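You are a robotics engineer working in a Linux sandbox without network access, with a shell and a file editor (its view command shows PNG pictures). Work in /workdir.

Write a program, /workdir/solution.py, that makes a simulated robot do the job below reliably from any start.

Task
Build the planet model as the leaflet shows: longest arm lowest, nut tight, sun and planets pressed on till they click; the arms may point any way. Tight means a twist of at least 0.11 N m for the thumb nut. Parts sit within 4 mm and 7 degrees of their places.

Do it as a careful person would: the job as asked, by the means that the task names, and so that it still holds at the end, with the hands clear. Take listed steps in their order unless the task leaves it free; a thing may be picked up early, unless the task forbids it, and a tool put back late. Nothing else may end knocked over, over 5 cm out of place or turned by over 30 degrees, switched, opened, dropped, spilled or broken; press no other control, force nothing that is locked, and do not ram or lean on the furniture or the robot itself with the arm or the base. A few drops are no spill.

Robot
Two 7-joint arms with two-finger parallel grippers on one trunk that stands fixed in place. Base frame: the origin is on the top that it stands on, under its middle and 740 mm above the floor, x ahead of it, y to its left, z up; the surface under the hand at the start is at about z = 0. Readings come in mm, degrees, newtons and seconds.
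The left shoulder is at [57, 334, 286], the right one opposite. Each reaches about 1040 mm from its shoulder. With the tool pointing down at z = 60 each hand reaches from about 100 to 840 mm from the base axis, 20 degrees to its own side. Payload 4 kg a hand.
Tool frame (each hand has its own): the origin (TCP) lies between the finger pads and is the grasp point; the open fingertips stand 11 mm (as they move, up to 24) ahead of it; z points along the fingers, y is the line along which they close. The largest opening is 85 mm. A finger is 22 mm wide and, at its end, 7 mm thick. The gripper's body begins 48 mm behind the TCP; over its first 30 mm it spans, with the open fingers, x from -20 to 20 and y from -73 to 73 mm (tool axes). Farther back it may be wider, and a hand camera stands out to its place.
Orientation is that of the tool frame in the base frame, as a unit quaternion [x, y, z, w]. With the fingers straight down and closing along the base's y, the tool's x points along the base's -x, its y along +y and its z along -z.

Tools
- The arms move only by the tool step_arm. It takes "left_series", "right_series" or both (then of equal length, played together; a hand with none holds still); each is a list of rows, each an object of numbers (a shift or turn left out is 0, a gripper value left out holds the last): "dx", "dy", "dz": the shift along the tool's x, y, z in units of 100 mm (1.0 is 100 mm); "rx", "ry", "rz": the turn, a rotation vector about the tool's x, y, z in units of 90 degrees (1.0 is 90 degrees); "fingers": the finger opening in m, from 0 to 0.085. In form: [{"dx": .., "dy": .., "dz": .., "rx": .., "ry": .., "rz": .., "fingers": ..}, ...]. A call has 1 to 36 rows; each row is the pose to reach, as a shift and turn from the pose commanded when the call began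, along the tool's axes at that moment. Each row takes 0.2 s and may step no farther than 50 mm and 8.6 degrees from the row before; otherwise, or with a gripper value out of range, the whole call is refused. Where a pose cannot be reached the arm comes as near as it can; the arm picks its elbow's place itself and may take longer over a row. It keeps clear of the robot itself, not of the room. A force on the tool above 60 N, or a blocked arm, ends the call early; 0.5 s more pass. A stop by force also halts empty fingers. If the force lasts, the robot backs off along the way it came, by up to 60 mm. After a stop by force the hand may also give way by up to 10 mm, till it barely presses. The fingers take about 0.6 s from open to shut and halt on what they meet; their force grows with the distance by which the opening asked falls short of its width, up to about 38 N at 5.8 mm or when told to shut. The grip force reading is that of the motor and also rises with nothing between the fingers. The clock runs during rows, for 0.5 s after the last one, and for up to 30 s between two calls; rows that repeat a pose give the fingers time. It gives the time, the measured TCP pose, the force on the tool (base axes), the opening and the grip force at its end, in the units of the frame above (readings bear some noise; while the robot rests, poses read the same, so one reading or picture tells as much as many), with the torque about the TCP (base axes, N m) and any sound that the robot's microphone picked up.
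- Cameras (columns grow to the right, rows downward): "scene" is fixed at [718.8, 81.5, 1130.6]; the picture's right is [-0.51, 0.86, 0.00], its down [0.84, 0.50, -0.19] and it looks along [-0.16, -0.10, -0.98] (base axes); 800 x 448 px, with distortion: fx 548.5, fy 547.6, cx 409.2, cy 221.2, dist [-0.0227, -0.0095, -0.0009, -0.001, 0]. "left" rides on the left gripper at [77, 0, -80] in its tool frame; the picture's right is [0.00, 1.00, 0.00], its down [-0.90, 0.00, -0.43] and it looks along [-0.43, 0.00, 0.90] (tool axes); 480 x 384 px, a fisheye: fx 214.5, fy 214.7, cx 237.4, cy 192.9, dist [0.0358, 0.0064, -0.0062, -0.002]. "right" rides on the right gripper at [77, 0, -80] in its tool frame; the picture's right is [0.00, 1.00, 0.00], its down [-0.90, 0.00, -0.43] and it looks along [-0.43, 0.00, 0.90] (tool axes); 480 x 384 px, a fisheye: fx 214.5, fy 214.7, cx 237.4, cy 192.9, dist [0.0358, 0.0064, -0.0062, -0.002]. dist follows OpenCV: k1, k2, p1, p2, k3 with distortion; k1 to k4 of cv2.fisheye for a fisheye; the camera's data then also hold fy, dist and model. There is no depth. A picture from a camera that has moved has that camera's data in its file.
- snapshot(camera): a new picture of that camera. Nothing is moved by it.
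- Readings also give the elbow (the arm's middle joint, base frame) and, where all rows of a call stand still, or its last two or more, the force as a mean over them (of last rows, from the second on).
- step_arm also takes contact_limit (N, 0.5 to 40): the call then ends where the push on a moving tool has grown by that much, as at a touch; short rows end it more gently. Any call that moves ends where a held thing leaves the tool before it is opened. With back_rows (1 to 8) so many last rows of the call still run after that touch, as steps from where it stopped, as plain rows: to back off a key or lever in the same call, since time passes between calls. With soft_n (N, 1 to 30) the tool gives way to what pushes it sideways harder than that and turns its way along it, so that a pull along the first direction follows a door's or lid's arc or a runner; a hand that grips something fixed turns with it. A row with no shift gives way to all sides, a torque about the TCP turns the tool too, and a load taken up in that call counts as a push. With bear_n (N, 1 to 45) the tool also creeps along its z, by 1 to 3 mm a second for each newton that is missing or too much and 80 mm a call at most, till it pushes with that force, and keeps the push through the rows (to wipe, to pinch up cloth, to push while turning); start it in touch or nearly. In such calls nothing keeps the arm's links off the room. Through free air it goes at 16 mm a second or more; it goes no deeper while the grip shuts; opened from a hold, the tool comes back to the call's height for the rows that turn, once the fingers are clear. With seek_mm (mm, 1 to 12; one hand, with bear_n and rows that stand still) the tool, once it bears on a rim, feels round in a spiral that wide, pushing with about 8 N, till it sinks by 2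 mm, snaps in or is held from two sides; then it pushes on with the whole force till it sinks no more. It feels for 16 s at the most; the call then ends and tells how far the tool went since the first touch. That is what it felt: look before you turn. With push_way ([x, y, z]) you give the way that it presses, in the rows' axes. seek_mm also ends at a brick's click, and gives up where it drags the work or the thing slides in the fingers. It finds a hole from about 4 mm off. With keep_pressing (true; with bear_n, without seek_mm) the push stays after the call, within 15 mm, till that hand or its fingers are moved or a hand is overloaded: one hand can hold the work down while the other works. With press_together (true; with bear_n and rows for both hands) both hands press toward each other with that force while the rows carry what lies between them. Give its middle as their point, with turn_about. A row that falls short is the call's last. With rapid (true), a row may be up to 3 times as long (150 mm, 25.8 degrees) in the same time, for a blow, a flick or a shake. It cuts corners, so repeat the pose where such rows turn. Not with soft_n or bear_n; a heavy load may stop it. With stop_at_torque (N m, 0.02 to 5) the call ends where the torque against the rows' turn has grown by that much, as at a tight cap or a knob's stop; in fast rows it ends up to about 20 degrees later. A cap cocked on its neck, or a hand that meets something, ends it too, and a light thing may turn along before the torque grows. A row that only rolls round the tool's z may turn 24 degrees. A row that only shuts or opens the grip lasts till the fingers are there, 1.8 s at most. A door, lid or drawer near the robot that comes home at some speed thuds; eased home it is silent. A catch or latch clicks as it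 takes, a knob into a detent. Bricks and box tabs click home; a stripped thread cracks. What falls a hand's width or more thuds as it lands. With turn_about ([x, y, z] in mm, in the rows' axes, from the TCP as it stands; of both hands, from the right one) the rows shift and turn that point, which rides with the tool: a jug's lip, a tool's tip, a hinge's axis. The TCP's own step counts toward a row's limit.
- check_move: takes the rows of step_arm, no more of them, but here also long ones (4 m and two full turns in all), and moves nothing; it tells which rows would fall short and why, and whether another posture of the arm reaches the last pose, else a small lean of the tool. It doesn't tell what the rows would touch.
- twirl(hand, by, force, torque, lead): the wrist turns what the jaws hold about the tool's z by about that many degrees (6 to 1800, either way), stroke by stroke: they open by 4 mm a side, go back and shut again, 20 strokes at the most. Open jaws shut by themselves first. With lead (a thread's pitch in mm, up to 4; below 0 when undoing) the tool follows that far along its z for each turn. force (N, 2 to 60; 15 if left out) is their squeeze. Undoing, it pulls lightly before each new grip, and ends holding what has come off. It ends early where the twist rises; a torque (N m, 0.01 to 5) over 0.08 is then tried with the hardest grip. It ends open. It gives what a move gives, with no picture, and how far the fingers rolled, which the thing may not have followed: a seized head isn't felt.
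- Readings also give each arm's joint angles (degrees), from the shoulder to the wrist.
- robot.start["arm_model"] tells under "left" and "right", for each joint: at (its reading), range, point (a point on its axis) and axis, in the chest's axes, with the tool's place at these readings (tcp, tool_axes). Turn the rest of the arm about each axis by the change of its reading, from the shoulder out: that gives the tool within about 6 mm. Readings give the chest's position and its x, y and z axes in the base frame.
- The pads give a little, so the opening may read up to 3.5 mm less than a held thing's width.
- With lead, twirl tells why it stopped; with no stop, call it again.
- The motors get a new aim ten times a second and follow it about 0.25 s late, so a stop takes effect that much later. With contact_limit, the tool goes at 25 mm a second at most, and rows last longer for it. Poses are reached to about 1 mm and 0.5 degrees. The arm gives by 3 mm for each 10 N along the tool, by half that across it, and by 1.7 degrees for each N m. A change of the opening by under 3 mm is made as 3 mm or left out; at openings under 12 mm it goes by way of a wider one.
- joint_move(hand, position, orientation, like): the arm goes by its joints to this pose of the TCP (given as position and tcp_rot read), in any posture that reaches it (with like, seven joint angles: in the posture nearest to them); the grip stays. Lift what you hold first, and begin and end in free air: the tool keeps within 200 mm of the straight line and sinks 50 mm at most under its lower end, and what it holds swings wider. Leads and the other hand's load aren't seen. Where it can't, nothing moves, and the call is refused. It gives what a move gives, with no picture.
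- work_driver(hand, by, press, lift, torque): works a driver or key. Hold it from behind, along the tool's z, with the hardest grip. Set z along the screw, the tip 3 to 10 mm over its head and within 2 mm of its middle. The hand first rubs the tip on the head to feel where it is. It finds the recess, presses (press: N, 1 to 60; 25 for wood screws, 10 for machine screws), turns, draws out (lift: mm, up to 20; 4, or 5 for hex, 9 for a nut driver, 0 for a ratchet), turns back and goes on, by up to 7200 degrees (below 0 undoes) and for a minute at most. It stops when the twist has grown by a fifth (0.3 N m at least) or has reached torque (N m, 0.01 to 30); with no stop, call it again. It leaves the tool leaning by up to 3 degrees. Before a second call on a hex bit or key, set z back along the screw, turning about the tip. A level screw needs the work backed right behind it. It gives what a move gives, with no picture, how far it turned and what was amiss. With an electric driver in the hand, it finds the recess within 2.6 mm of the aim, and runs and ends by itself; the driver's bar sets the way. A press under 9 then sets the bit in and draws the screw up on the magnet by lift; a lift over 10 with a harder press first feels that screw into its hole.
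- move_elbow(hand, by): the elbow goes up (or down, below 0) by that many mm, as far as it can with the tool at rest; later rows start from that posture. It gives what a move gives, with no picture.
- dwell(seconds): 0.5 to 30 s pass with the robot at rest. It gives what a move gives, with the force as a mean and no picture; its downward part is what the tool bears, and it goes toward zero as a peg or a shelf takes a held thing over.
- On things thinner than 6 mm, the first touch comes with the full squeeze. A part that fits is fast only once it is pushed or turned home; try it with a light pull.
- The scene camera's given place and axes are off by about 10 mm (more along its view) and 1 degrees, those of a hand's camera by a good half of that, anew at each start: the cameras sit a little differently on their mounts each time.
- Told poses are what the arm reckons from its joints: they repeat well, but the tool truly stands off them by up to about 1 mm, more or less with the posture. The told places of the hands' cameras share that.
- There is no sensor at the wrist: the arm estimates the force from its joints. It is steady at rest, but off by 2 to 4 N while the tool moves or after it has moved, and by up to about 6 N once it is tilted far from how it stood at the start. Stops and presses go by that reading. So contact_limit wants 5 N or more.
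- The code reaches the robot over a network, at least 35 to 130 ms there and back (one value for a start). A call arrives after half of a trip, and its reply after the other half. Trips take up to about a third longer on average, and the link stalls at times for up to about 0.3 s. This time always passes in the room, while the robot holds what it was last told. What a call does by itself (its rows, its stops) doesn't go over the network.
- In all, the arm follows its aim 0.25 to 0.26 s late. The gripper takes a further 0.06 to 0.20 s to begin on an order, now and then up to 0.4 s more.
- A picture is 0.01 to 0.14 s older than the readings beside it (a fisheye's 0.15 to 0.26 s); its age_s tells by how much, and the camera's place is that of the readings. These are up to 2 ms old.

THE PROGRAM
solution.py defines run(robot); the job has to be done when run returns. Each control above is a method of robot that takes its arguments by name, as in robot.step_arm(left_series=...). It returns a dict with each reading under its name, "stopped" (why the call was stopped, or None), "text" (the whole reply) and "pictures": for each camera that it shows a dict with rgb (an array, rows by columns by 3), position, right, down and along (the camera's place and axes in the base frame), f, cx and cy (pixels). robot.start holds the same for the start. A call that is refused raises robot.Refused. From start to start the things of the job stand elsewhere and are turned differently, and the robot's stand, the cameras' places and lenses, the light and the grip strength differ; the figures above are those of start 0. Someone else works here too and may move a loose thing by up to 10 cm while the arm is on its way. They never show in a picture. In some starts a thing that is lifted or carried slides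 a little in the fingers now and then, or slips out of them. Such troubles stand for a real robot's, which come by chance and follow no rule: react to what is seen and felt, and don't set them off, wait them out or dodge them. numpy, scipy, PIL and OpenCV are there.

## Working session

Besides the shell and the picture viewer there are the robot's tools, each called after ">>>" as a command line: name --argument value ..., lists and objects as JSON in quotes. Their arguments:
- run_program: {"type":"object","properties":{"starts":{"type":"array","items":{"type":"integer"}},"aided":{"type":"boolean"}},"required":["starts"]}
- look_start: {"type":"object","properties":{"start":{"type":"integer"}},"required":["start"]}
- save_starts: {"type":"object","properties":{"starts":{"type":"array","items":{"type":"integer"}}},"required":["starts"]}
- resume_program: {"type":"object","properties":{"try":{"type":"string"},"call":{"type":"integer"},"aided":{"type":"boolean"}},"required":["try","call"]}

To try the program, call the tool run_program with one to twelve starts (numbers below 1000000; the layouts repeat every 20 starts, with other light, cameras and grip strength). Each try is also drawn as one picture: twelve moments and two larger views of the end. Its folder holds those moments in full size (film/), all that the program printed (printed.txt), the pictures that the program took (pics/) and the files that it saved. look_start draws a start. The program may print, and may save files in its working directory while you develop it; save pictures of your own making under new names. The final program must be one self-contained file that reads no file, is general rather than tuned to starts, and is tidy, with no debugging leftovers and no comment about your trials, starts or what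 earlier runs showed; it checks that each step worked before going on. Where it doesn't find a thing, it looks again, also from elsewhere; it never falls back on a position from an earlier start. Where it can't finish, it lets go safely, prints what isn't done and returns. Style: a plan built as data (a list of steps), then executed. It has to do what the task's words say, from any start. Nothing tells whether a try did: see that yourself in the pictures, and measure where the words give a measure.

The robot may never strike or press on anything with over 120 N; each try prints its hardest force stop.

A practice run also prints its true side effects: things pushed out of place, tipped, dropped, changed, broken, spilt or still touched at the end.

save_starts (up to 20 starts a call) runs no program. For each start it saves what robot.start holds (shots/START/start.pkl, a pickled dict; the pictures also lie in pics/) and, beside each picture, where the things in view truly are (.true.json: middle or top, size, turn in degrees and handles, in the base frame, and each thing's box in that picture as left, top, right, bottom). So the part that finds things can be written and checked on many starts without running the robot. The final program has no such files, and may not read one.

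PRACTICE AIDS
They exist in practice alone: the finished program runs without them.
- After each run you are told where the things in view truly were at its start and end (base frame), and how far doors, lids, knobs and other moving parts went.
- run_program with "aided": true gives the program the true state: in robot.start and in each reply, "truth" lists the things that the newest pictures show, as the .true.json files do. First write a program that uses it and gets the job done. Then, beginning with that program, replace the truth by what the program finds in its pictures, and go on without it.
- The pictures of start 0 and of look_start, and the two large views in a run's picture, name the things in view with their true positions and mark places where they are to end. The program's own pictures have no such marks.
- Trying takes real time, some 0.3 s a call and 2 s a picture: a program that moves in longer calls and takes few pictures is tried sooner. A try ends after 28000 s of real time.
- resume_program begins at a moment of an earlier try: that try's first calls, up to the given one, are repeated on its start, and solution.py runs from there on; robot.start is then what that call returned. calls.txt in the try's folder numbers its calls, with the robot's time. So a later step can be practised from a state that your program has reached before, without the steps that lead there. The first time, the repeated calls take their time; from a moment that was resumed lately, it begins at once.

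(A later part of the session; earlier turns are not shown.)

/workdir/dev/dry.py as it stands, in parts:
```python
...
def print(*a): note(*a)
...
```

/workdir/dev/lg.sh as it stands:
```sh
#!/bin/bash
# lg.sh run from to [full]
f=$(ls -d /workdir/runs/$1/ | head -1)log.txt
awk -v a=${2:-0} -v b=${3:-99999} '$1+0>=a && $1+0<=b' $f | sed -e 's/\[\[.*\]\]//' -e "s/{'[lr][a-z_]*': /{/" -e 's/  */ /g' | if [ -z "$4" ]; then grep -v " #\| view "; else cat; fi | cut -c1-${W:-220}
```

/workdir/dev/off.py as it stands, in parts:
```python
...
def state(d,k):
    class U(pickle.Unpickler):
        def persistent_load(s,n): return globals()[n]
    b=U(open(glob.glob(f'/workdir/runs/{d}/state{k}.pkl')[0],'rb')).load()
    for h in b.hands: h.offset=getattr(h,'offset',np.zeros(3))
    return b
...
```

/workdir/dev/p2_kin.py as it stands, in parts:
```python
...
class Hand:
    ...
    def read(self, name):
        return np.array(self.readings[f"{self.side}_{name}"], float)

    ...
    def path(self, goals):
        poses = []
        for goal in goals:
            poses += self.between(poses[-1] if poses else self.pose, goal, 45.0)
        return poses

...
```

>>> run_program --starts '[142,147,150,151,153,154,155,156,158,159]'

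```text
start 142: the program ran to its end; ended at 1417 s after 997 calls; force stops 0; side effects: none; picture: runs/043_start142/film.png
truly, at the start (base frame, mm): planet model base middle [480.0, -20.0, 74.0], turned 90.0 degrees; planet arm middle [379.0, -285.0, 52.0], turned 90.0 degrees; planet arm middle [437.0, -251.0, 47.0], turned -90.0 degrees; planet arm middle [345.0, -485.0, 35.0], turned -164.0 degrees; planet arm middle [620.0, -188.0, 38.0], turned 5.0 degrees; planet arm middle [625.0, -443.0, 30.0], turned 55.0 degrees; planet arm middle [379.0, 142.0, 29.0], turned 90.0 degrees; planet arm middle [340.0, 371.0, 25.0], turned -172.0 degrees; planet arm middle [638.0, 19.0, 20.0], turned 0.0 degrees; brass collar middle [662.0, 181.0, 10.0], turned -83.0 degrees; model neptune ball middle [422.0, 231.0, 18.0], turned -93.0 degrees; model uranus ball middle [471.0, 406.0, 9.0], turned 43.0 degrees; model saturn ball middle [362.0, 280.0, 20.0], turned -114.0 degrees; model jupiter ball middle [600.0, 372.0, 23.0], turned 177.0 degrees; model mars ball middle [413.0, 293.0, 15.0], turned -24.0 degrees; model earth ball middle [352.0, -40.0, 17.0], turned -93.0 degrees
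truly, at the end (base frame, mm): planet model base middle [480.0, -20.0, 74.0], turned 90.0 degrees; planet arm middle [491.0, 72.0, 72.0], turned 83.0 degrees; planet arm middle [439.0, -90.0, 76.0], turned -120.0 degrees; planet arm middle [509.0, 39.0, 81.0], turned 64.0 degrees; planet arm middle [508.0, -60.0, 85.0], turned -56.0 degrees; planet arm middle [469.0, -54.0, 90.0], turned -108.0 degrees; planet arm middle [381.0, 142.0, 29.0], turned 85.0 degrees; planet arm middle [340.0, 371.0, 25.0], turned -172.0 degrees; planet arm middle [638.0, 19.0, 20.0], turned 0.0 degrees; brass collar middle [662.0, 180.0, 10.0], turned -83.0 degrees; model neptune ball middle [422.0, 231.0, 18.0], turned -93.0 degrees; model uranus ball middle [471.0, 406.0, 9.0], turned 43.0 degrees; model saturn ball middle [362.0, 280.0, 20.0], turned -114.0 degrees; model jupiter ball middle [600.0, 372.0, 23.0], turned 177.0 degrees; model mars ball middle [413.0, 293.0, 15.0], turned -24.0 degrees; model earth ball middle [352.0, -40.0, 17.0], turned -93.0 degrees
487   the fingers shut to 0 mm instead of holding Earth arm
671   Earth arm is nowhere to be seen
711   the fingers shut to 0 mm instead of holding Earth arm
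897   Earth arm is nowhere to be seen
946   the fingers shut to 0 mm instead of holding Earth arm
1140   Earth arm is nowhere to be seen
1182   the fingers shut to 0 mm instead of holding Earth arm
1400   Earth arm is nowhere to be seen
1417 NOT done: put the Earth arm on the post
1417 NOT done: put the Venus arm on the post
1417 NOT done: put the Mercury arm on the post
1417 NOT done: put the collar on the post
1417 NOT done: put the nut on the post
1417 NOT done: tighten the nut
1417 NOT done: press Mercury on
1417 NOT done: press Venus on
1417 NOT done: press Earth on
1417 NOT done: press Mars on
1417 NOT done: press Jupiter on
1417 NOT done: press Saturn on
1417 NOT done: press Uranus on
1417 NOT done: press Neptune on
1417 NOT done: press the sun on
1417 end 997 calls 232 views

start 147: the program ran to its end; ended at 1747 s after 1174 calls; force stops 0; side effects: none; picture: runs/043_start147/film.png
truly, at the start (base frame, mm): planet model base middle [467.0, 0.0, 74.0], turned 45.0 degrees; planet arm middle [208.0, -116.0, 52.0], turned 45.0 degrees; planet arm middle [273.0, -133.0, 47.0], turned -135.0 degrees; planet arm middle [270.0, -217.0, 43.0], turned 45.0 degrees; planet arm middle [378.0, -192.0, 38.0], turned -135.0 degrees; planet arm middle [320.0, -352.0, 34.0], turned -81.0 degrees; planet arm middle [510.0, 186.0, 29.0], turned 45.0 degrees; planet arm middle [606.0, 282.0, 25.0], turned 45.0 degrees; planet arm middle [549.0, -160.0, 20.0], turned 60.0 degrees; brass collar middle [790.0, 93.0, 14.0], turned 104.0 degrees; model neptune ball middle [531.0, 336.0, 10.0], turned 168.0 degrees; model uranus ball middle [666.0, -79.0, 10.0], turned -83.0 degrees; model saturn ball middle [646.0, 206.0, 20.0], turned -104.0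 degrees; model jupiter ball middle [831.0, 136.0, 23.0], turned 101.0 degrees; model mars ball middle [645.0, 346.0, 15.0], turned -106.0 degrees; model earth ball middle [518.0, 123.0, 17.0], turned -150.0 degrees
truly, at the end (base frame, mm): planet model base middle [467.0, 0.0, 74.0], turned 45.0 degrees; planet arm middle [375.0, -6.0, 72.0], turned -176.0 degrees; planet arm middle [396.0, -38.0, 76.0], turned -152.0 degrees; planet arm middle [404.0, 18.0, 81.0], turned 164.0 degrees; planet arm middle [443.0, -42.0, 85.0], turned -120.0 degrees; planet arm middle [431.0, -5.0, 90.0], turned -172.0 degrees; planet arm middle [457.0, 25.0, 94.0], turned 113.0 degrees; planet arm middle [475.0, -16.0, 99.0], turned -64.0 degrees; planet arm middle [473.0, 6.0, 103.0], turned 43.0 degrees; brass collar middle [467.0, 0.0, 106.0], turned 67.0 degrees; model neptune ball middle [263.0, -14.0, 120.0], turned -141.0 degrees; model uranus ball middle [307.0, -84.0, 120.0], turned -172.0 degrees; model saturn ball middle [323.0, 41.0, 122.0], turned 37.0 degrees; model jupiter ball middle [410.0, -101.0, 125.0], turned -179.0 degrees; model mars ball middle [376.0, -12.0, 117.0], turned 118.0 degrees; model earth ball middle [439.0, 67.0, 119.0], turned -139.0 degrees
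210   the left hand did not get there: stopped in row 1 (left hand): the held thing left the tool; the commanded pose is now the measured one
212   Neptune arm slipped out of the fingers
213   the left hand did not get there: stopped in row 1 (left hand): the held thing left the tool; the commanded pose is now the measured one
483   the left hand did not get there: stopped in row 1 (left hand): the held thing left the tool; the commanded pose is now the measured one
484   Earth arm slipped out of the fingers
485   the left hand did not get there: stopped in row 1 (left hand): the held thing left the tool; the commanded pose is now the measured one
1191   the left hand did not get there: stopped in row 6 (left hand): the held thing left the tool; the commanded pose is now the measured one
1193   Mars slipped out of the fingers
1747 end 1174 calls 187 views

start 150: the program ran to its end; ended at 1916 s after 1333 calls; force stops 0; side effects: none; picture: runs/043_start150/film.png
truly, at the start (base frame, mm): planet model base middle [480.0, 80.0, 74.0], turned 90.0 degrees; planet arm middle [379.0, -185.0, 52.0], turned 90.0 degrees; planet arm middle [437.0, -151.0, 47.0], turned -90.0 degrees; planet arm middle [456.0, -389.0, 39.0], turned -83.0 degrees; planet arm middle [553.0, -119.0, 38.0], turned -90.0 degrees; planet arm middle [584.0, -391.0, 26.0], turned -123.0 degrees; planet arm middle [379.0, 242.0, 29.0], turned 90.0 degrees; planet arm middle [333.0, 367.0, 25.0], turned -167.0 degrees; planet arm middle [643.0, -27.0, 20.0], turned 11.0 degrees; brass collar middle [644.0, 364.0, 14.0], turned -150.0 degrees; model neptune ball middle [308.0, 232.0, 10.0], turned 138.0 degrees; model uranus ball middle [506.0, 288.0, 18.0], turned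 -58.0 degrees; model saturn ball middle [446.0, 343.0, 20.0], turned 158.0 degrees; model jupiter ball middle [497.0, 227.0, 23.0], turned 174.0 degrees; model mars ball middle [459.0, 442.0, 16.0], turned -54.0 degrees; model earth ball middle [385.0, 471.0, 17.0], turned 60.0 degrees
truly, at the end (base frame, mm): planet model base middle [480.0, 80.0, 74.0], turned 90.0 degrees; planet arm middle [419.0, 11.0, 72.0], turned -132.0 degrees; planet arm middle [467.0, 0.0, 76.0], turned -100.0 degrees; planet arm middle [423.0, 49.0, 81.0], turned -152.0 degrees; planet arm middle [496.0, 34.0, 85.0], turned -72.0 degrees; planet arm middle [516.0, 72.0, 90.0], turned -12.0 degrees; planet arm middle [463.0, 100.0, 94.0], turned 131.0 degrees; planet arm middle [473.0, 64.0, 99.0], turned -116.0 degrees; planet arm middle [486.0, 86.0, 103.0], turned 48.0 degrees; brass collar middle [480.0, 80.0, 106.0], turned 44.0 degrees; model neptune ball middle [344.0, -73.0, 120.0], turned 157.0 degrees; model uranus ball middle [450.0, -98.0, 120.0], turned -37.0 degrees; model saturn ball middle [348.0, 9.0, 122.0], turned -164.0 degrees; model jupiter ball middle [517.0, -30.0, 125.0], turned 73.0 degrees; model mars ball middle [571.0, 60.0, 117.0], turned 100.0 degrees; model earth ball middle [433.0, 135.0, 119.0], turned 99.0 degrees
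1916 end 1333 calls 189 views

start 151: the program ran to its end; ended at 2257 s after 1553 calls; force stops 0; side effects: none; picture: runs/043_start151/film.png
truly, at the start (base frame, mm): planet model base middle [480.0, -20.0, 74.0], turned 90.0 degrees; planet arm middle [379.0, -285.0, 52.0], turned 90.0 degrees; planet arm middle [437.0, -251.0, 47.0], turned -90.0 degrees; planet arm middle [464.0, -524.0, 35.0], turned -76.0 degrees; planet arm middle [553.0, -219.0, 38.0], turned -90.0 degrees; planet arm middle [564.0, -332.0, 34.0], turned -179.0 degrees; planet arm middle [379.0, 142.0, 29.0], turned 90.0 degrees; planet arm middle [301.0, 333.0, 20.0], turned -176.0 degrees; planet arm middle [642.0, -217.0, 20.0], turned -155.0 degrees; brass collar middle [661.0, 207.0, 10.0], turned -118.0 degrees; model neptune ball middle [434.0, 92.0, 18.0], turned -105.0 degrees; model uranus ball middle [582.0, 379.0, 18.0], turned 98.0 degrees; model saturn ball middle [323.0, 240.0, 12.0], turned 48.0 degrees; model jupiter ball middle [606.0, 168.0, 23.0], turned 49.0 degrees; model mars ball middle [389.0, 250.0, 15.0], turned -6.0 degrees; model earth ball middle [420.0, 310.0, 17.0], turned 149.0 degrees
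truly, at the end (base frame, mm): planet model base middle [480.0, -20.0, 74.0], turned 90.0 degrees; planet arm middle [414.0, -85.0, 72.0], turned -136.0 degrees; planet arm middle [501.0, 59.0, 76.0], turned 75.0 degrees; planet arm middle [460.0, -82.0, 81.0], turned -108.0 degrees; planet arm middle [432.0, -20.0, 85.0], turned -180.0 degrees; planet arm middle [494.0, -53.0, 90.0], turned -68.0 degrees; planet arm middle [489.0, 6.0, 94.0], turned 71.0 degrees; planet arm middle [470.0, -34.0, 99.0], turned -127.0 degrees; planet arm middle [489.0, -22.0, 103.0], turned -12.0 degrees; brass collar middle [481.0, -20.0, 106.0], turned 98.0 degrees; model neptune ball middle [333.0, -163.0, 120.0], turned 24.0 degrees; model uranus ball middle [526.0, 155.0, 120.0], turned -85.0 degrees; model saturn ball middle [434.0, -162.0, 122.0], turned 122.0 degrees; model jupiter ball middle [365.0, -20.0, 125.0], turned 9.0 degrees; model mars ball middle [515.0, -105.0, 117.0], turned 80.0 degrees; model earth ball middle [504.0, 49.0, 119.0], turned 52.0 degrees
392   the right hand did not get there: stopped in row 6 (right hand): the held thing left the tool; the commanded pose is now the measured one
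395   Mars arm slipped out of the fingers
676   collar is not to be seen at its place
697   collar is not to be seen at its place
1305   the left hand did not get there: stopped in row 9 (left hand): the held thing left the tool; the commanded pose is now the measured one
1306   Mars slipped out of the fingers
2257 end 1553 calls 236 views

start 153: the program ran to its end; ended at 2319 s after 1572 calls; force stops 0; side effects: none; picture: runs/043_start153/film.png
truly, at the start (base frame, mm): planet model base middle [480.0, -20.0, 74.0], turned 90.0 degrees; planet arm middle [379.0, -285.0, 52.0], turned 90.0 degrees; planet arm middle [437.0, -251.0, 47.0], turned -90.0 degrees; planet arm middle [495.0, -313.0, 43.0], turned 90.0 degrees; planet arm middle [553.0, -219.0, 38.0], turned -90.0 degrees; planet arm middle [479.0, -487.0, 26.0], turned -146.0 degrees; planet arm middle [329.0, 71.0, 27.0], turned 91.0 degrees; planet arm middle [434.0, 289.0, 25.0], turned -71.0 degrees; planet arm middle [641.0, -193.0, 20.0], turned 59.0 degrees; brass collar middle [641.0, 23.0, 14.0], turned 165.0 degrees; model neptune ball middle [349.0, 349.0, 18.0], turned 161.0 degrees; model uranus ball middle [510.0, 205.0, 18.0], turned -159.0 degrees; model saturn ball middle [390.0, 182.0, 20.0], turned -75.0 degrees; model jupiter ball middle [539.0, 369.0, 23.0], turned -50.0 degrees; model mars ball middle [426.0, 109.0, 15.0], turned -99.0 degrees; model earth ball middle [299.0, 220.0, 9.0], turned -159.0 degrees
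truly, at the end (base frame, mm): planet model base middle [480.0, -20.0, 74.0], turned 90.0 degrees; planet arm middle [532.0, 57.0, 72.0], turned 56.0 degrees; planet arm middle [455.0, -97.0, 76.0], turned -107.0 degrees; planet arm middle [427.0, -59.0, 81.0], turned -144.0 degrees; planet arm middle [491.0, -68.0, 85.0], turned -76.0 degrees; planet arm middle [461.0, -52.0, 90.0], turned -121.0 degrees; planet arm middle [455.0, -9.0, 94.0], turned 155.0 degrees; planet arm middle [497.0, -20.0, 99.0], turned 0.0 degrees; planet arm middle [480.0, -12.0, 103.0], turned 89.0 degrees; brass collar middle [480.0, -20.0, 106.0], turned -159.0 degrees; model neptune ball middle [594.0, 150.0, 120.0], turned -168.0 degrees; model uranus ball middle [425.0, -193.0, 120.0], turned -64.0 degrees; model saturn ball middle [359.0, -109.0, 122.0], turned 61.0 degrees; model jupiter ball middle [507.0, -133.0, 125.0], turned -21.0 degrees; model mars ball middle [432.0, -99.0, 117.0], turned -150.0 degrees; model earth ball middle [414.0, 10.0, 119.0], turned 174.0 degrees
268   the right hand did not get there: stopped in row 2 (right hand): the held thing left the tool; the commanded pose is now the measured one
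271   Saturn arm slipped out of the fingers
345   the right hand did not get there: stopped in row 1 (right hand): the held thing left the tool; the commanded pose is now the measured one
348   Jupiter arm slipped out of the fingers
1363   the left hand did not get there: stopped in row 3 (left hand): the held thing left the tool; the commanded pose is now the measured one
1365   Saturn slipped out of the fingers
1396   Saturn is not to be seen at its place
1986   sun has been moved
2319 end 1572 calls 229 views

start 154: the program ran to its end; ended at 2813 s after 1826 calls; force stops 0; side effects: none; picture: runs/043_start154/film.png
truly, at the start (base frame, mm): planet model base middle [467.0, 0.0, 74.0], turned 45.0 degrees; planet arm middle [208.0, -116.0, 52.0], turned 45.0 degrees; planet arm middle [273.0, -133.0, 47.0], turned -135.0 degrees; planet arm middle [270.0, -217.0, 43.0], turned 45.0 degrees; planet arm middle [378.0, -192.0, 38.0], turned -135.0 degrees; planet arm middle [235.0, -369.0, 34.0], turned -140.0 degrees; planet arm middle [494.0, 208.0, 29.0], turned 30.0 degrees; planet arm middle [606.0, 282.0, 25.0], turned 45.0 degrees; planet arm middle [423.0, -283.0, 21.0], turned 139.0 degrees; brass collar middle [654.0, -32.0, 14.0], turned 57.0 degrees; model neptune ball middle [520.0, 365.0, 10.0], turned -159.0 degrees; model uranus ball middle [610.0, 52.0, 18.0], turned -123.0 degrees; model saturn ball middle [606.0, 169.0, 20.0], turned 45.0 degrees; model jupiter ball middle [566.0, 90.0, 23.0], turned -31.0 degrees; model mars ball middle [684.0, 291.0, 15.0], turned 14.0 degrees; model earth ball middle [391.0, 154.0, 9.0], turned -144.0 degrees
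truly, at the end (base frame, mm): planet model base middle [466.0, 0.0, 74.0], turned 46.0 degrees; planet arm middle [496.0, -88.0, 72.0], turned -71.0 degrees; planet arm middle [391.0, -30.0, 76.0], turned -158.0 degrees; planet arm middle [406.0, 27.0, 81.0], turned 157.0 degrees; planet arm middle [436.0, -37.0, 85.0], turned -128.0 degrees; planet arm middle [477.0, -34.0, 90.0], turned -72.0 degrees; planet arm middle [464.0, 28.0, 94.0], turned 95.0 degrees; planet arm middle [449.0, 0.0, 99.0], turned -177.0 degrees; planet arm middle [475.0, 0.0, 103.0], turned -5.0 degrees; brass collar middle [466.0, 1.0, 106.0], turned 166.0 degrees; model neptune ball middle [533.0, -193.0, 120.0], turned -110.0 degrees; model uranus ball middle [298.0, -67.0, 120.0], turned 136.0 degrees; model saturn ball middle [328.0, 60.0, 122.0], turned -4.0 degrees; model jupiter ball middle [394.0, -90.0, 125.0], turned 139.0 degrees; model mars ball middle [494.0, -87.0, 117.0], turned 155.0 degrees; model earth ball middle [459.0, 73.0, 119.0], turned 159.0 degrees
1896   Earth could not be turned the right way up
2813 end 1826 calls 225 views

start 155: the program ran to its end; ended at 2367 s after 1624 calls; force stops 0; side effects: none; picture: runs/043_start155/film.png
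truly, at the start (base frame, mm): planet model base middle [480.0, 80.0, 74.0], turned 90.0 degrees; planet arm middle [379.0, -185.0, 52.0], turned 90.0 degrees; planet arm middle [437.0, -151.0, 47.0], turned -90.0 degrees; planet arm middle [495.0, -213.0, 43.0], turned 90.0 degrees; planet arm middle [553.0, -119.0, 38.0], turned -90.0 degrees; planet arm middle [617.0, -287.0, 34.0], turned 55.0 degrees; planet arm middle [349.0, 148.0, 29.0], turned 82.0 degrees; planet arm middle [424.0, 451.0, 25.0], turned -2.0 degrees; planet arm middle [639.0, -27.0, 20.0], turned 14.0 degrees; brass collar middle [623.0, 446.0, 14.0], turned -120.0 degrees; model neptune ball middle [379.0, 252.0, 18.0], turned -12.0 degrees; model uranus ball middle [675.0, 114.0, 9.0], turned -164.0 degrees; model saturn ball middle [202.0, 344.0, 12.0], turned 11.0 degrees; model jupiter ball middle [569.0, 381.0, 23.0], turned 75.0 degrees; model mars ball middle [290.0, 342.0, 7.0], turned 98.0 degrees; model earth ball middle [455.0, 274.0, 17.0], turned 51.0 degrees
truly, at the end (base frame, mm): planet model base middle [480.0, 80.0, 74.0], turned 90.0 degrees; planet arm middle [542.0, 149.0, 72.0], turned 48.0 degrees; planet arm middle [445.0, 7.0, 76.0], turned -116.0 degrees; planet arm middle [544.0, 70.0, 81.0], turned -8.0 degrees; planet arm middle [492.0, 33.0, 85.0], turned -76.0 degrees; planet arm middle [452.0, 56.0, 90.0], turned -140.0 degrees; planet arm middle [493.0, 103.0, 94.0], turned 62.0 degrees; planet arm middle [495.0, 71.0, 99.0], turned -28.0 degrees; planet arm middle [472.0, 83.0, 103.0], turned 154.0 degrees; brass collar middle [480.0, 80.0, 106.0], turned -55.0 degrees; model neptune ball middle [617.0, 232.0, 120.0], turned -132.0 degrees; model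 uranus ball middle [401.0, -83.0, 120.0], turned 84.0 degrees; model saturn ball middle [628.0, 58.0, 122.0], turned -130.0 degrees; model jupiter ball middle [509.0, -33.0, 125.0], turned -124.0 degrees; model mars ball middle [410.0, 20.0, 117.0], turned -90.0 degrees; model earth ball middle [514.0, 144.0, 119.0], turned -44.0 degrees
322   Uranus arm caught on the post, 64 mm above its place
492   the fingers shut to 19 mm instead of holding Mars arm
1164   Venus did not find its pin
2367 end 1624 calls 219 views

start 156: the program ran to its end; ended at 2154 s after 1471 calls; force stops 0; side effects: none; picture: runs/043_start156/film.png
truly, at the start (base frame, mm): planet model base middle [467.0, 0.0, 74.0], turned 45.0 degrees; planet arm middle [208.0, -116.0, 52.0], turned 45.0 degrees; planet arm middle [273.0, -133.0, 47.0], turned -135.0 degrees; planet arm middle [270.0, -217.0, 43.0], turned 45.0 degrees; planet arm middle [378.0, -192.0, 38.0], turned -135.0 degrees; planet arm middle [209.0, -372.0, 26.0], turned 127.0 degrees; planet arm middle [500.0, 193.0, 29.0], turned -155.0 degrees; planet arm middle [621.0, 360.0, 25.0], turned 129.0 degrees; planet arm middle [495.0, -191.0, 20.0], turned -78.0 degrees; brass collar middle [535.0, -98.0, 14.0], turned 47.0 degrees; model neptune ball middle [701.0, 293.0, 18.0], turned -22.0 degrees; model uranus ball middle [650.0, -42.0, 18.0], turned -54.0 degrees; model saturn ball middle [624.0, 177.0, 20.0], turned 173.0 degrees; model jupiter ball middle [825.0, 264.0, 14.0], turned -125.0 degrees; model mars ball middle [674.0, 240.0, 15.0], turned -86.0 degrees; model earth ball middle [468.0, 367.0, 9.0], turned -122.0 degrees
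truly, at the end (base frame, mm): planet model base middle [467.0, 0.0, 74.0], turned 45.0 degrees; planet arm middle [551.0, 38.0, 72.0], turned 24.0 degrees; planet arm middle [391.0, -28.0, 76.0], turned -160.0 degrees; planet arm middle [506.0, 52.0, 81.0], turned 53.0 degrees; planet arm middle [438.0, -39.0, 85.0], turned -127.0 degrees; planet arm middle [440.0, 25.0, 90.0], turned 136.0 degrees; planet arm middle [474.0, 26.0, 94.0], turned 74.0 degrees; planet arm middle [450.0, -7.0, 99.0], turned -158.0 degrees; planet arm middle [475.0, -2.0, 103.0], turned -9.0 degrees; brass collar middle [467.0, 0.0, 106.0], turned 6.0 degrees; model neptune ball middle [654.0, 84.0, 120.0], turned -58.0 degrees; model uranus ball middle [297.0, -63.0, 120.0], turned -152.0 degrees; model saturn ball middle [556.0, 120.0, 122.0], turned 3.0 degrees; model jupiter ball middle [397.0, -94.0, 125.0], turned -124.0 degrees; model mars ball middle [400.0, 63.0, 117.0], turned -161.0 degrees; model earth ball middle [487.0, 70.0, 119.0], turned 151.0 degrees
2154 end 1471 calls 200 views

start 158: the program ran to its end; ended at 2342 s after 1591 calls; force stops 0; side effects: none; picture: runs/043_start158/film.png
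truly, at the start (base frame, mm): planet model base middle [480.0, -20.0, 74.0], turned 90.0 degrees; planet arm middle [317.0, -374.0, 46.0], turned -89.0 degrees; planet arm middle [437.0, -251.0, 47.0], turned -90.0 degrees; planet arm middle [530.0, -524.0, 35.0], turned -106.0 degrees; planet arm middle [553.0, -219.0, 38.0], turned -90.0 degrees; planet arm middle [611.0, -342.0, 34.0], turned 90.0 degrees; planet arm middle [410.0, 156.0, 29.0], turned 38.0 degrees; planet arm middle [389.0, 284.0, 25.0], turned -177.0 degrees; planet arm middle [662.0, -141.0, 18.0], turned 22.0 degrees; brass collar middle [665.0, 198.0, 10.0], turned -86.0 degrees; model neptune ball middle [368.0, 342.0, 18.0], turned -28.0 degrees; model uranus ball middle [574.0, 333.0, 18.0], turned -35.0 degrees; model saturn ball middle [209.0, 287.0, 12.0], turned 138.0 degrees; model jupiter ball middle [605.0, -64.0, 23.0], turned -53.0 degrees; model mars ball middle [295.0, 208.0, 7.0], turned -176.0 degrees; model earth ball middle [420.0, 373.0, 17.0], turned -50.0 degrees
truly, at the end (base frame, mm): planet model base middle [480.0, -20.0, 74.0], turned 90.0 degrees; planet arm middle [516.0, 65.0, 72.0], turned 68.0 degrees; planet arm middle [431.0, -85.0, 76.0], turned -127.0 degrees; planet arm middle [422.0, 10.0, 81.0], turned 153.0 degrees; planet arm middle [435.0, -38.0, 85.0], turned -158.0 degrees; planet arm middle [474.0, -56.0, 90.0], turned -100.0 degrees; planet arm middle [473.0, 6.0, 94.0], turned 106.0 degrees; planet arm middle [493.0, -32.0, 99.0], turned -43.0 degrees; planet arm middle [472.0, -21.0, 103.0], turned -174.0 degrees; brass collar middle [480.0, -20.0, 106.0], turned -110.0 degrees; model neptune ball middle [558.0, 169.0, 120.0], turned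 -17.0 degrees; model uranus ball middle [371.0, -164.0, 120.0], turned -46.0 degrees; model saturn ball middle [347.0, 49.0, 122.0], turned 107.0 degrees; model jupiter ball middle [373.0, -63.0, 125.0], turned -15.0 degrees; model mars ball middle [464.0, -111.0, 117.0], turned -177.0 degrees; model earth ball middle [459.0, 50.0, 119.0], turned -29.0 degrees
2342 end 1591 calls 213 views

start 159: the program ran to its end; ended at 1912 s after 1337 calls; force stops 0; side effects: none; picture: runs/043_start159/film.png
truly, at the start (base frame, mm): planet model base middle [430.0, -70.0, 74.0], turned 90.0 degrees; planet arm middle [329.0, -335.0, 52.0], turned 90.0 degrees; planet arm middle [387.0, -301.0, 47.0], turned -90.0 degrees; planet arm middle [455.0, -542.0, 38.0], turned -64.0 degrees; planet arm middle [503.0, -269.0, 38.0], turned -90.0 degrees; planet arm middle [561.0, -391.0, 34.0], turned 90.0 degrees; planet arm middle [329.0, 92.0, 29.0], turned 90.0 degrees; planet arm middle [323.0, 246.0, 25.0], turned -173.0 degrees; planet arm middle [580.0, 16.0, 20.0], turned 83.0 degrees; brass collar middle [605.0, 140.0, 11.0], turned -157.0 degrees; model neptune ball middle [245.0, 216.0, 10.0], turned -122.0 degrees; model uranus ball middle [460.0, 359.0, 10.0], turned 124.0 degrees; model saturn ball middle [409.0, 148.0, 20.0], turned 90.0 degrees; model jupiter ball middle [546.0, -49.0, 23.0], turned 95.0 degrees; model mars ball middle [358.0, 168.0, 15.0], turned 176.0 degrees; model earth ball middle [403.0, 42.0, 17.0], turned 50.0 degrees
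truly, at the end (base frame, mm): planet model base middle [430.0, -70.0, 74.0], turned 90.0 degrees; planet arm middle [477.0, 10.0, 72.0], turned 60.0 degrees; planet arm middle [406.0, -147.0, 76.0], turned -107.0 degrees; planet arm middle [485.0, -104.0, 81.0], turned -32.0 degrees; planet arm middle [442.0, -117.0, 85.0], turned -75.0 degrees; planet arm middle [407.0, -98.0, 90.0], turned -129.0 degrees; planet arm middle [405.0, -59.0, 94.0], turned 156.0 degrees; planet arm middle [444.0, -80.0, 99.0], turned -37.0 degrees; planet arm middle [433.0, -62.0, 103.0], turned 68.0 degrees; model neptune ball middle [534.0, 107.0, 120.0], turned 89.0 degrees; model uranus ball middle [376.0, -242.0, 120.0], turned -86.0 degrees; model saturn ball middle [557.0, -149.0, 122.0], turned -80.0 degrees; model jupiter ball middle [460.0, -182.0, 125.0], turned -176.0 degrees; model mars ball middle [372.0, -142.0, 117.0], turned -151.0 degrees; model earth ball middle [363.0, -41.0, 119.0], turned -43.0 degrees; model venus ball middle [473.0, -103.0, 118.0], turned -66.0 degrees
530   the left hand did not get there: stopped in row 1 (left hand): the held thing left the tool; the commanded pose is now the measured one
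532   Mercury arm slipped out of the fingers
885   Mercury has been moved
1912 end 1337 calls 198 views
```

```bash
cd /workdir/dev; ./lg.sh 043_start142 440 720 | cut -c1-200 | grep -v "search [^E]" | head -50; ./lg.sh 043_start142 474 490 f | cut -c1-220
```

```text
451 = fit_in_hand Mars arm v60 -> 0.75 <[47.2 -0. 21.7] tilt178@32 x@180> (0.0s)
451 = measure_post [v60] -> 0.15 [479.1 -20. 0. ] (0.0s)
458 keys {'stopped in row 21 (right hand)': 'the force on the tool changed by as much as was asked; the c'}
458 = thread_on Mars arm <[479.2 -20.1 68.9] tilt0@0 x@-108> -> None (0.6s)
462 > confirm Mars arm
463 = shows_at Mars arm [v61] <[479.1 -20. 68.9] tilt0@0 x@-108> -> True (0.0s)
463 = confirm Mars arm right -> None (0.0s)
463 PRINT done: put the Mars arm on the post
463 STEP 5 put the Earth arm on the post after call 333
463 = is_on Earth arm -> False (0.0s)
463 > pick Earth arm
463 > locate Earth arm
463 = choose_grasp Earth arm -> [6.00 left <[381.4 160.5 35.8] tilt172@151 x@-91> 12.00] (0.1s)
477 search Earth arm scores 0.81 q 0.86 <[378.8 114.8 7.4] tilt1@121 x@90>
477 = locate Earth arm -> [v62 v63] <[378.8 114.8 12.6] tilt1@121 x@90> (0.8s)
477 = choose_grasp Earth arm -> [13.52 left <[378.8 162. 33.6] tilt179@-59 x@-90> 12.00] (0.1s)
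487 PRINT the fingers shut to 0 mm instead of holding Earth arm
492 = is_on Earth arm -> False (0.0s)
492 > pick Earth arm
492 > locate Earth arm
492 = choose_grasp Earth arm -> [44.50 left <[379. 149.8 31.7] tilt168@91 x@-90> 12.00] (0.1s)
498 search Earth arm scores 0.79 q None
498 search Earth arm scores q None
498 > search_for Earth arm
505 search Earth arm scores 0.77 q None
505 search Earth arm scores q None
568 search Earth arm scores 0.73 q None
568 search Earth arm scores q None
671 search Earth arm scores 0.83 q None
671 search Earth arm scores q None
671 PRINT Earth arm is nowhere to be seen
686 = is_on Earth arm -> False (0.0s)
686 > pick Earth arm
686 > locate Earth arm
686 > search_for Earth arm
693 search Earth arm scores 0.73 q 0.88 <[379.3 114.6 6.8] tilt1@-33 x@89>
693 = search_for Earth arm -> None (0.8s)
693 = choose_grasp Earth arm -> [30.24 left <[379.9 161.5 33.3] tilt179@147 x@-91> 12.00] (0.1s)
700 search Earth arm scores 0.80 q 0.85 <[378.8 114.8 7.3] tilt1@113 x@90>
700 = locate Earth arm -> [v105 v106] <[378.8 114.8 12.6] tilt1@113 x@90> (1.3s)
700 = choose_grasp Earth arm -> [31.03 left <[378.8 150. 35.5] tilt169@89 x@-90> 12.00] (0.1s)
711 PRINT the fingers shut to 0 mm instead of holding Earth arm
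715 = is_on Earth arm -> False (0.0s)
715 > pick Earth arm
715 > locate Earth arm
715 = choose_grasp Earth arm -> [65.26 left <[383.5 113.6 28.2] tilt166@165 x@-15> 50.00] (0.3s)
476 #341 l step_ {6} p=[379.9 184.2 94.81] F=[-0.7 1.7 -0.2] gap=85.1 [] [ 25 24 1 121 0 35 21] dr5 wall319
477 view 63
477 search Earth arm scores 0.81 q 0.86 <[378.8 114.8 7.4] tilt1@121 x@90>
477 = locate Earth arm -> [v62 v63] <[378.8 114.8 12.6] tilt1@121 x@90> (0.8s)
477 = choose_grasp Earth arm -> [13.52 left <[378.8 162. 33.6] tilt179@-59 x@-90> 12.00] (0.1s)
479 #344 l step_ {6} p=[378.4 162.4 78.41] F=[0. 1. 0.1] gap=27.5 [] [ 19 28 -10 121 9 32 54] dr28 wall309
480 view 64
481 #347 l step_ {1} p=[378.5 163. 55.91] F=[ 1. 0.7 -0.2] gap=27.5 [] [ 20 31 -10 122 10 27 53] dr27 wall298
483 #348 l step_ {6, 'contact': 7} p=[378.5 162. 32.81] F=[0. 0.9 1.5] gap=27.5 [] [ 21 34 -8 123 11 23 52] dr26 wall285
484 #349 l step_ {1} p=[379.1 161.9 34.01] F=[0.2 0.5 0.1] gap=27.5 [] [ 21 34 -8 123 11 24 52] dr26 wall285
485 #350 l step_ {1} p=[379.3 161.8 33.81] F=[0. 0.4 0.3] gap=0.0 [] [ 21 34 -8 123 11 24 52] dr26 wall285
486 #351 l step_ {1} p=[379.3 161.8 33.81] F=[0.1 0.4 0.4] gap=28.1 [] [ 21 34 -8 123 11 24 52] dr26 wall285
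487 #352 l step_ {1} p=[377.5 162.6 78.81] F=[0.7 0.1 1.2] gap=28.1 [] [ 19 28 -11 121 9 32 54] dr29 wall309
487 PRINT the fingers shut to 0 mm instead of holding Earth arm
490 #354 l step_ {3} p=[377.8 162.6 188.91] F=[0. 0.5 0.2] gap=28.1 [] [ 15 15 -15 112 5 52 58] dr23 wall296
```

```bash
cd /workdir/dev; cat p5_room.py | sed -n 1,100p; cat > /tmp/offs.py <<'EOF'
exec(open('/workdir/dev/off.py').read())
for d in sorted(glob.glob('/workdir/runs/0[34][379]_start*')):
    if not os.path.exists(d+'/state0.pkl'): continue
    b=state(os.path.basename(d),0)
    print(os.path.basename(d),*[f"{h.side[0]} off{h.offset.round(1)} m{h.mount_error.round(1)}" for h in b.hands])
EOF
python3 /tmp/offs.py
```

```text
# ---------------------------------------------------------------- the room: table, board, leaflet

WOOD, WOOD_SPREAD = (0.1, 0.25, -0.31), (0.35, 0.06, 0.08)
BOARD_TOP, BOARD_RIM = 8.0, 7.0
LEAFLET_WIDTH, LEAFLET_LENGTH, LEAFLET_LEAN = 430.0, 305.0, 30.0
DIAL_RADIUS, DIAL_TOP, DIAL_RINGS = 85.0, 25.8, (57.4, 78.2)
FIRST_SEAT, POST_TOP, PIN_TOP = 28.0, 140.0, 116.0


def find_dial(views):
    """The middle of the dial, which is darker and bluer than the mat and has a brass boss; or None."""
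    best, middle = 0.45, None
    for view in views:
        grid = plan_grid(Pose(at_height(view.eye, 0)), (-650, -650), (650, 650), 4, DIAL_TOP)
        tones = view.tones(grid)
        seen = (~np.isnan(tones)).astype(np.float32)
        boss, face, mat = (ring_mean(np.nan_to_num(tones), *ring) / np.maximum(ring_mean(seen, *ring), 0.3)
                           for ring in ((0, 6), (8, 20), (24, 29)))
        score = np.clip([(face - mat)[..., 2] / 0.25, (mat - face)[..., 0] / 0.25, (mat - boss)[..., 2] / 0.75], 0, 1.2)
        score = score.prod(0) ** (1 / 2) * unit(view.eye - grid)[..., 2] ** 0.5 * ring_mean(seen, 0, 20)[..., 0]
        if score.max() > best:
            best, middle = score.max(), grid.reshape(-1, 3)[score.argmax()]
    return middle if middle is None else at_height(middle, 0)


def balance_colours(hand, views, dial):
    """Take the mat round the dial as the measure for a camera's brightness and colour cast."""
    ring = joined(*(circle(dial + UP * BOARD_TOP, UP, radius, 90) for radius in (105, 115, 125)))[0]
    tones = np.concatenate([view.tones(ring) for view in views])
    if np.isfinite(tones[:, 0]).sum() > 60:
        hand.mat_tone = hand.mat_tone + np.nanmedian(tones, 0)


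def dial_rings(middle):
    return joined(*(circle(middle + UP * DIAL_TOP, UP, radius, 72) for radius in DIAL_RINGS))


def fit_dial(views, middle, rise=0.01):
    """The dial's middle from its two gold rings, and how well they fit."""
    views = [view.variant(thin_lines=True) for view in views]
    return fit_outline(views, lambda p, view: dial_rings(p), middle, (20, 20, rise), (5, 4, 3, 2))


def find_pad(views, side):
    """Where the root of the light strip on a pad's side is, and the pixel at which it is seen."""
    view = views[0]
    root = Pose(view.tool.to_world([11, side * (view.gap / 2 + 3.9), tip_reach(view.gap) - 38.0]), view.tool.R)
    grid = plan_grid(root @ Pose((0, 0, 0), [[0, 0, 1], [1, 0, 0], [0, 1, 0]]), (-14, -12), (14, 32), 0.1, 0)
    light = sample(np.min([view.rgb for view in views], 0).mean(-1, dtype=np.float32), view.project(grid))
    across_strip, along_strip = np.gradient(cv2.GaussianBlur(light, (0, 0), 3))
    long_edges = cv2.blur(across_strip, (180, 1), anchor=(0, 0))
    both_edges = np.roll(long_edges, 26, 0).clip(0) * np.roll(-long_edges, -26, 0).clip(0)
    score = both_edges * cv2.blur(along_strip, (1, 36)).clip(0)
    score[:40] = score[-40:] = score[:, 240:] = 0
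    return root.p, view.project(grid.reshape(-1, 3)[score.argmax()])


def fit_mount(hand, views):
    """Find how a camera sits on its mount and how far the hand is off its told height, so that the views of
    the dial and of the pads all agree. Returns the dial's middle."""
    sightings = []
    for view in views:
        rough = find_dial([view])
        if rough is not None:
            middle, quality = fit_dial([view], rough, rise=20)
            if quality > 0.5:
                sightings.append((view, view.camera().to_local(middle + UP * DIAL_TOP)))
    if len(sightings) < 3:
        raise Trouble(f"the {hand.side} camera does not see the dial well enough")

    def disagreement(numbers, pads):
        mount, middle = numbers[:6], numbers[6:]
        dial = [view.camera(mount).to_world(local) - middle - UP * DIAL_TOP for view, local in sightings]
        pixels = [views[0].project(root, mount) - pixel for root, pixel in pads]
        return np.r_[np.ravel(np.divide(dial, (0.35, 0.35, 0.8))), np.ravel(pixels) / 0.25,
                     mount / (5, 5, 9, 0.6, 0.6, 0.6), middle[2] / 1.5]

    numbers = np.zeros(9)
    for sides in ((), (1, -1), (1, -1)):
        pads_seen = [find_pad(views, side) for side in sides]
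        numbers = least_squares(disagreement, numbers, loss="soft_l1", f_scale=2, args=(pads_seen,)).x
        hand.mount_error = numbers[:6]
    hand.offset, hand.aim = hand.offset - UP * numbers[8], hand.aim.shifted(-UP * numbers[8])
    return at_height(numbers[6:], 0)


class Room:
    """The fixed things. The bench frame lies under the board's middle, x away from the robot, y along the board."""

    def __init__(self, views, dial, columns):
        self.columns = np.array(columns)
        self.find_board(views, dial)
        grid = plan_grid(self.bench, (-600, -900), (400, 900), 2.5, 0.0)
        self.find_table(self.bench.to_local(grid), likeness(plan_picture(views, grid), WOOD, WOOD_SPREAD))
        self.find_leaflet(views)

    def find_board(self, views, dial):
        """The rectangle round the stretch of mat that touches the dial."""
033_start102 l off[0. 0. 0.] m[-7.7  3.1 -3.8  0.2 -0.1  0.2] r off[0. 0. 0.] m[-1.1  4.8  1.2  0.1  0.4  0. ]
033_start104 l off[0. 0. 0.] m[ 1.2  2.4  1.6  0.  -0.3 -0.6] r off[0. 0. 0.] m[-4.7 -1.1  4.2  0.1  0.4  0.5]
033_start106 l off[0. 0. 0.] m[-0.1  1.4 -6.8  0.1  0.1 -0.1] r off[0. 0. 0.] m[ 1.5 -1.7 -0.2  0.5 -0.2 -0.6]
033_start107 l off[0. 0. 0.] m[-0.7  0.3 -7.9  0.5  0.5 -0.1] r off[0. 0. 0.] m[ 1.  -1.1 -7.9 -0.5 -0.2  0.1]
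033_start110 l off[0. 0. 0.] m[ 0.6  0.3 -4.6  0.3 -0.9  0.1] r off[0. 0. 0.] m[ 3.1 -2.9 -6.1  0.1  0.4  0.2]
033_start112 l off[0. 0. 0.] m[-1.4  5.  -2.9  0.7 -0.3  0.1] r off[0. 0. 0.] m[ 0.3 -2.3 -9.9  0.4 -0.   0.1]
033_start113 l off[0. 0. 0.] m[-0.2 -0.7  0.  -0.4 -0.   0. ] r off[0. 0. 0.] m[ 0.4 -1.2 -6.6 -0.2  0.2  0.3]
033_start115 l off[0. 0. 0.] m[-1.7  3.8 -5.8 -0.   0.4 -0.2] r off[0. 0. 0.] m[ 2.   1.6 -0.2 -0.7 -0.6 -0.5]
033_start117 l off[0. 0. 0.] m[-5.4 -4.4  2.6  0.1 -0.3 -0.6] r off[0. 0. 0.] m[-4.6 -3.4 -4.9 -0.6  0.5  0. ]
033_start118 l off[0. 0. 0.] m[-4.6 -1.1 -5.7  0.7  0.8 -0. ] r off[0. 0. 0.] m[ 2.7  0.8 -3.1  0.5 -0.1 -0.4]
033_start119 l off[0. 0. 0.] m[-0.1  2.7  8.4 -0.5  0.4  0.2] r off[0. 0. 0.] m[-2.2  1.6  6.7  0.5  0.5 -0.2]
037_start122 l off[ 0.   0.  -0.3] m[-0.3  4.8 12.  -0.4 -0.4  0.2] r off[ 0.   0.  -0.9] m[ 5.9  2.2 -4.9  0.2  0.4 -0.2]
037_start124 l off[0.  0.  0.2] m[  1.9   3.  -14.5   0.7  -0.1   0.4] r off[0.  0.  0.3] m[-0.3 -0.2 10.3  0.   0.5  0.3]
037_start126 l off[0.  0.  0.5] m[ 1.   4.7 15.  -0.6 -0.2  0. ] r off[0.  0.  0.3] m[ 3.6 -1.7  0.1  0.4  0.9 -0.2]
037_start127 l off[0.  0.  0.4] m[ 6.9  2.4 -3.4  0.3 -0.1 -1. ] r off[0.  0.  0.4] m[ 2.6  1.9 -5.2 -0.6  0.7  0.1]
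037_start130 l off[ 0.   0.  -0.2] m[-0.7  1.9 -4.9 -0.   0.2  0.2] r off[ 0.  0. -0.] m[  4.   -1.5 -10.2  -0.2   0.2   0. ]
037_start132 l off[0.  0.  0.7] m[ 0.5  6.2 -3.6  0.4  0.5  0.3] r off[ 0.   0.  -0.3] m[-2.1  5.2 -1.6 -0.   0.1 -0.2]
037_start133 l off[0.  0.  0.1] m[-1.9  0.7 -0.   0.2 -0.4 -0.1] r off[ 0.   0.  -0.8] m[ 2.8  2.6 -8.4  0.4  0.8 -0.6]
037_start135 l off[0. 0. 0.] m[-0.8  0.6 -5.2  0.8  0.2  0.1] r off[ 0.   0.  -0.3] m[-5.1  5.9 -0.7  0.1 -0.8 -0.5]
037_start137 l off[ 0.   0.  -0.5] m[-4.8 -5.8 -8.6 -0.2  0.6 -0.7] r off[ 0.   0.  -0.3] m[-4.8 -0.5 -0.7 -0.2  0.3  0.3]
037_start139 l off[0. 0. 1.] m[ 2.9  0.4 -8.8  0.2  0.6 -0.4] r off[ 0.  0. -0.] m[-2.7  1.5  2.5  0.2  0.3  0.2]
039_start140 l off[ 0.   0.  -0.8] m[2.5 8.9 5.8 0.1 0.  0.1] r off[0.  0.  0.4] m[ 0.5  3.5  1.2 -0.4  0.1 -0.3]
039_start141 l off[0.  0.  0.2] m[-1.7  1.2  6.7  0.6  0.4  0.3] r off[ 0.   0.  -0.1] m[ 1.4  3.9 -7.4  0.9  0.4  0.4]
039_start143 l off[0.  0.  0.3] m[ 1.   3.5  6.1 -0.1 -0.5 -0.2] r off[0.  0.  1.3] m[ 7.2 -1.7 -2.3  0.4 -0.3 -0.5]
039_start144 l off[0.  0.  0.1] m[ 1.   3.3  0.7  0.4 -0.5  0.5] r off[0.  0.  0.2] m[ 2.6 -0.8 -1.1  0.1  0.2 -0.3]
039_start145 l off[0.  0.  0.5] m[ -3.2  -0.6 -10.2  -0.1  -0.3  -0.2] r off[ 0.   0.  -0.2] m[-2.5 -2.  -2.2  0.4  0.5 -0.4]
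039_start146 l off[0.  0.  0.2] m[ 0.2 -3.  -2.5  0.1  0.3  0.3] r off[ 0.   0.  -0.1] m[2.2 0.7 3.7 0.  0.4 0.2]
039_start148 l off[0.  0.  0.7] m[ 1.2 -5.3 -3.5 -0.1 -0.   0.1] r off[0.  0.  0.4] m[-3.5  2.8 -3.6 -0.2 -1.   0.5]
039_start149 l off[0.  0.  0.3] m[-1.6  4.6 -2.8  0.   0.  -0.2] r off[0.  0.  0.2] m[-1.4  3.7  7.4 -0.6 -0.4 -0. ]
039_start152 l off[ 0.   0.  -0.2] m[-10.   -5.8  -0.4  -0.1   0.2   0.5] r off[0.  0.  0.2] m[-2.5 -1.8 -9.4  0.1  0.   0.3]
039_start157 l off[0.  0.  0.2] m[ 6.5  5.6 -9.6  0.   0.1 -0.1] r off[0.  0.  0.5] m[-1.7 -0.1  2.3 -0.2  0.2  0.2]
043_start142 l off[ 0.   0.  -5.5] m[ -9.7  -0.3 -22.6   0.2  -0.6  -0.1] r off[0.  0.  0.5] m[ 1.5 -0.3 -4.8 -0.4 -0.3 -0.3]
043_start147 l off[0.  0.  0.4] m[  3.   -1.  -12.1   0.7   0.8   0.4] r off[ 0.   0.  -1.3] m[ 2.2 -1.9  0.7  0.6  0.6  0.4]
043_start150 l off[0.  0.  0.3] m[ 3.4  6.7 -2.9 -0.1 -0.6  0.3] r off[0.  0.  0.3] m[-0.3  0.2  0.4 -0.1  0.1  0.4]
043_start151 l off[ 0.   0.  -0.6] m[ 0.3  1.1 -0.1  0.6 -0.2  0.7] r off[ 0.   0.  -0.1] m[-4.4 -1.8  8.  -0.2  0.2 -0.4]
043_start153 l off[ 0.   0.  -0.2] m[ 5.8  0.8  2.2 -0.3 -0.3  0.4] r off[ 0.   0.  -0.1] m[ 1.4  2.2 -1.9  0.3  0.3 -0.3]
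043_start154 l off[0.  0.  0.7] m[ 0.2 -6.5  1.2  0.2 -0.6  0.5] r off[ 0.   0.  -0.2] m[ 0.9 -0.6 -1.3  0.4  0.7 -0.1]
043_start155 l off[0. 0. 1.] m[ 0.9  2.4 -9.4 -0.   0.3  0.2] r off[0.  0.  0.1] m[-1.9  1.4  9.1 -0.5 -0.3  0.2]
043_start156 l off[0.  0.  0.1] m[ 1.9  1.1 -5.6 -0.4 -0.8  0.2] r off[0. 0. 0.] m[ 4.7  2.8  3.4 -0.2 -0.1 -0.3]
043_start158 l off[0.  0.  0.3] m[-1.4  6.6 -6.5 -0.4  0.7 -0.1] r off[0.  0.  0.1] m[-5.9  2.2  5.4  0.2  0.  -0.1]
043_start159 l off[0.  0.  0.7] m[ 1.8  3.7 -1.9 -0.7  0.5  0.1] r off[ 0.   0.  -0.3] m[-3.3  1.6 -2.4 -0.5  0.1  0.2]
```

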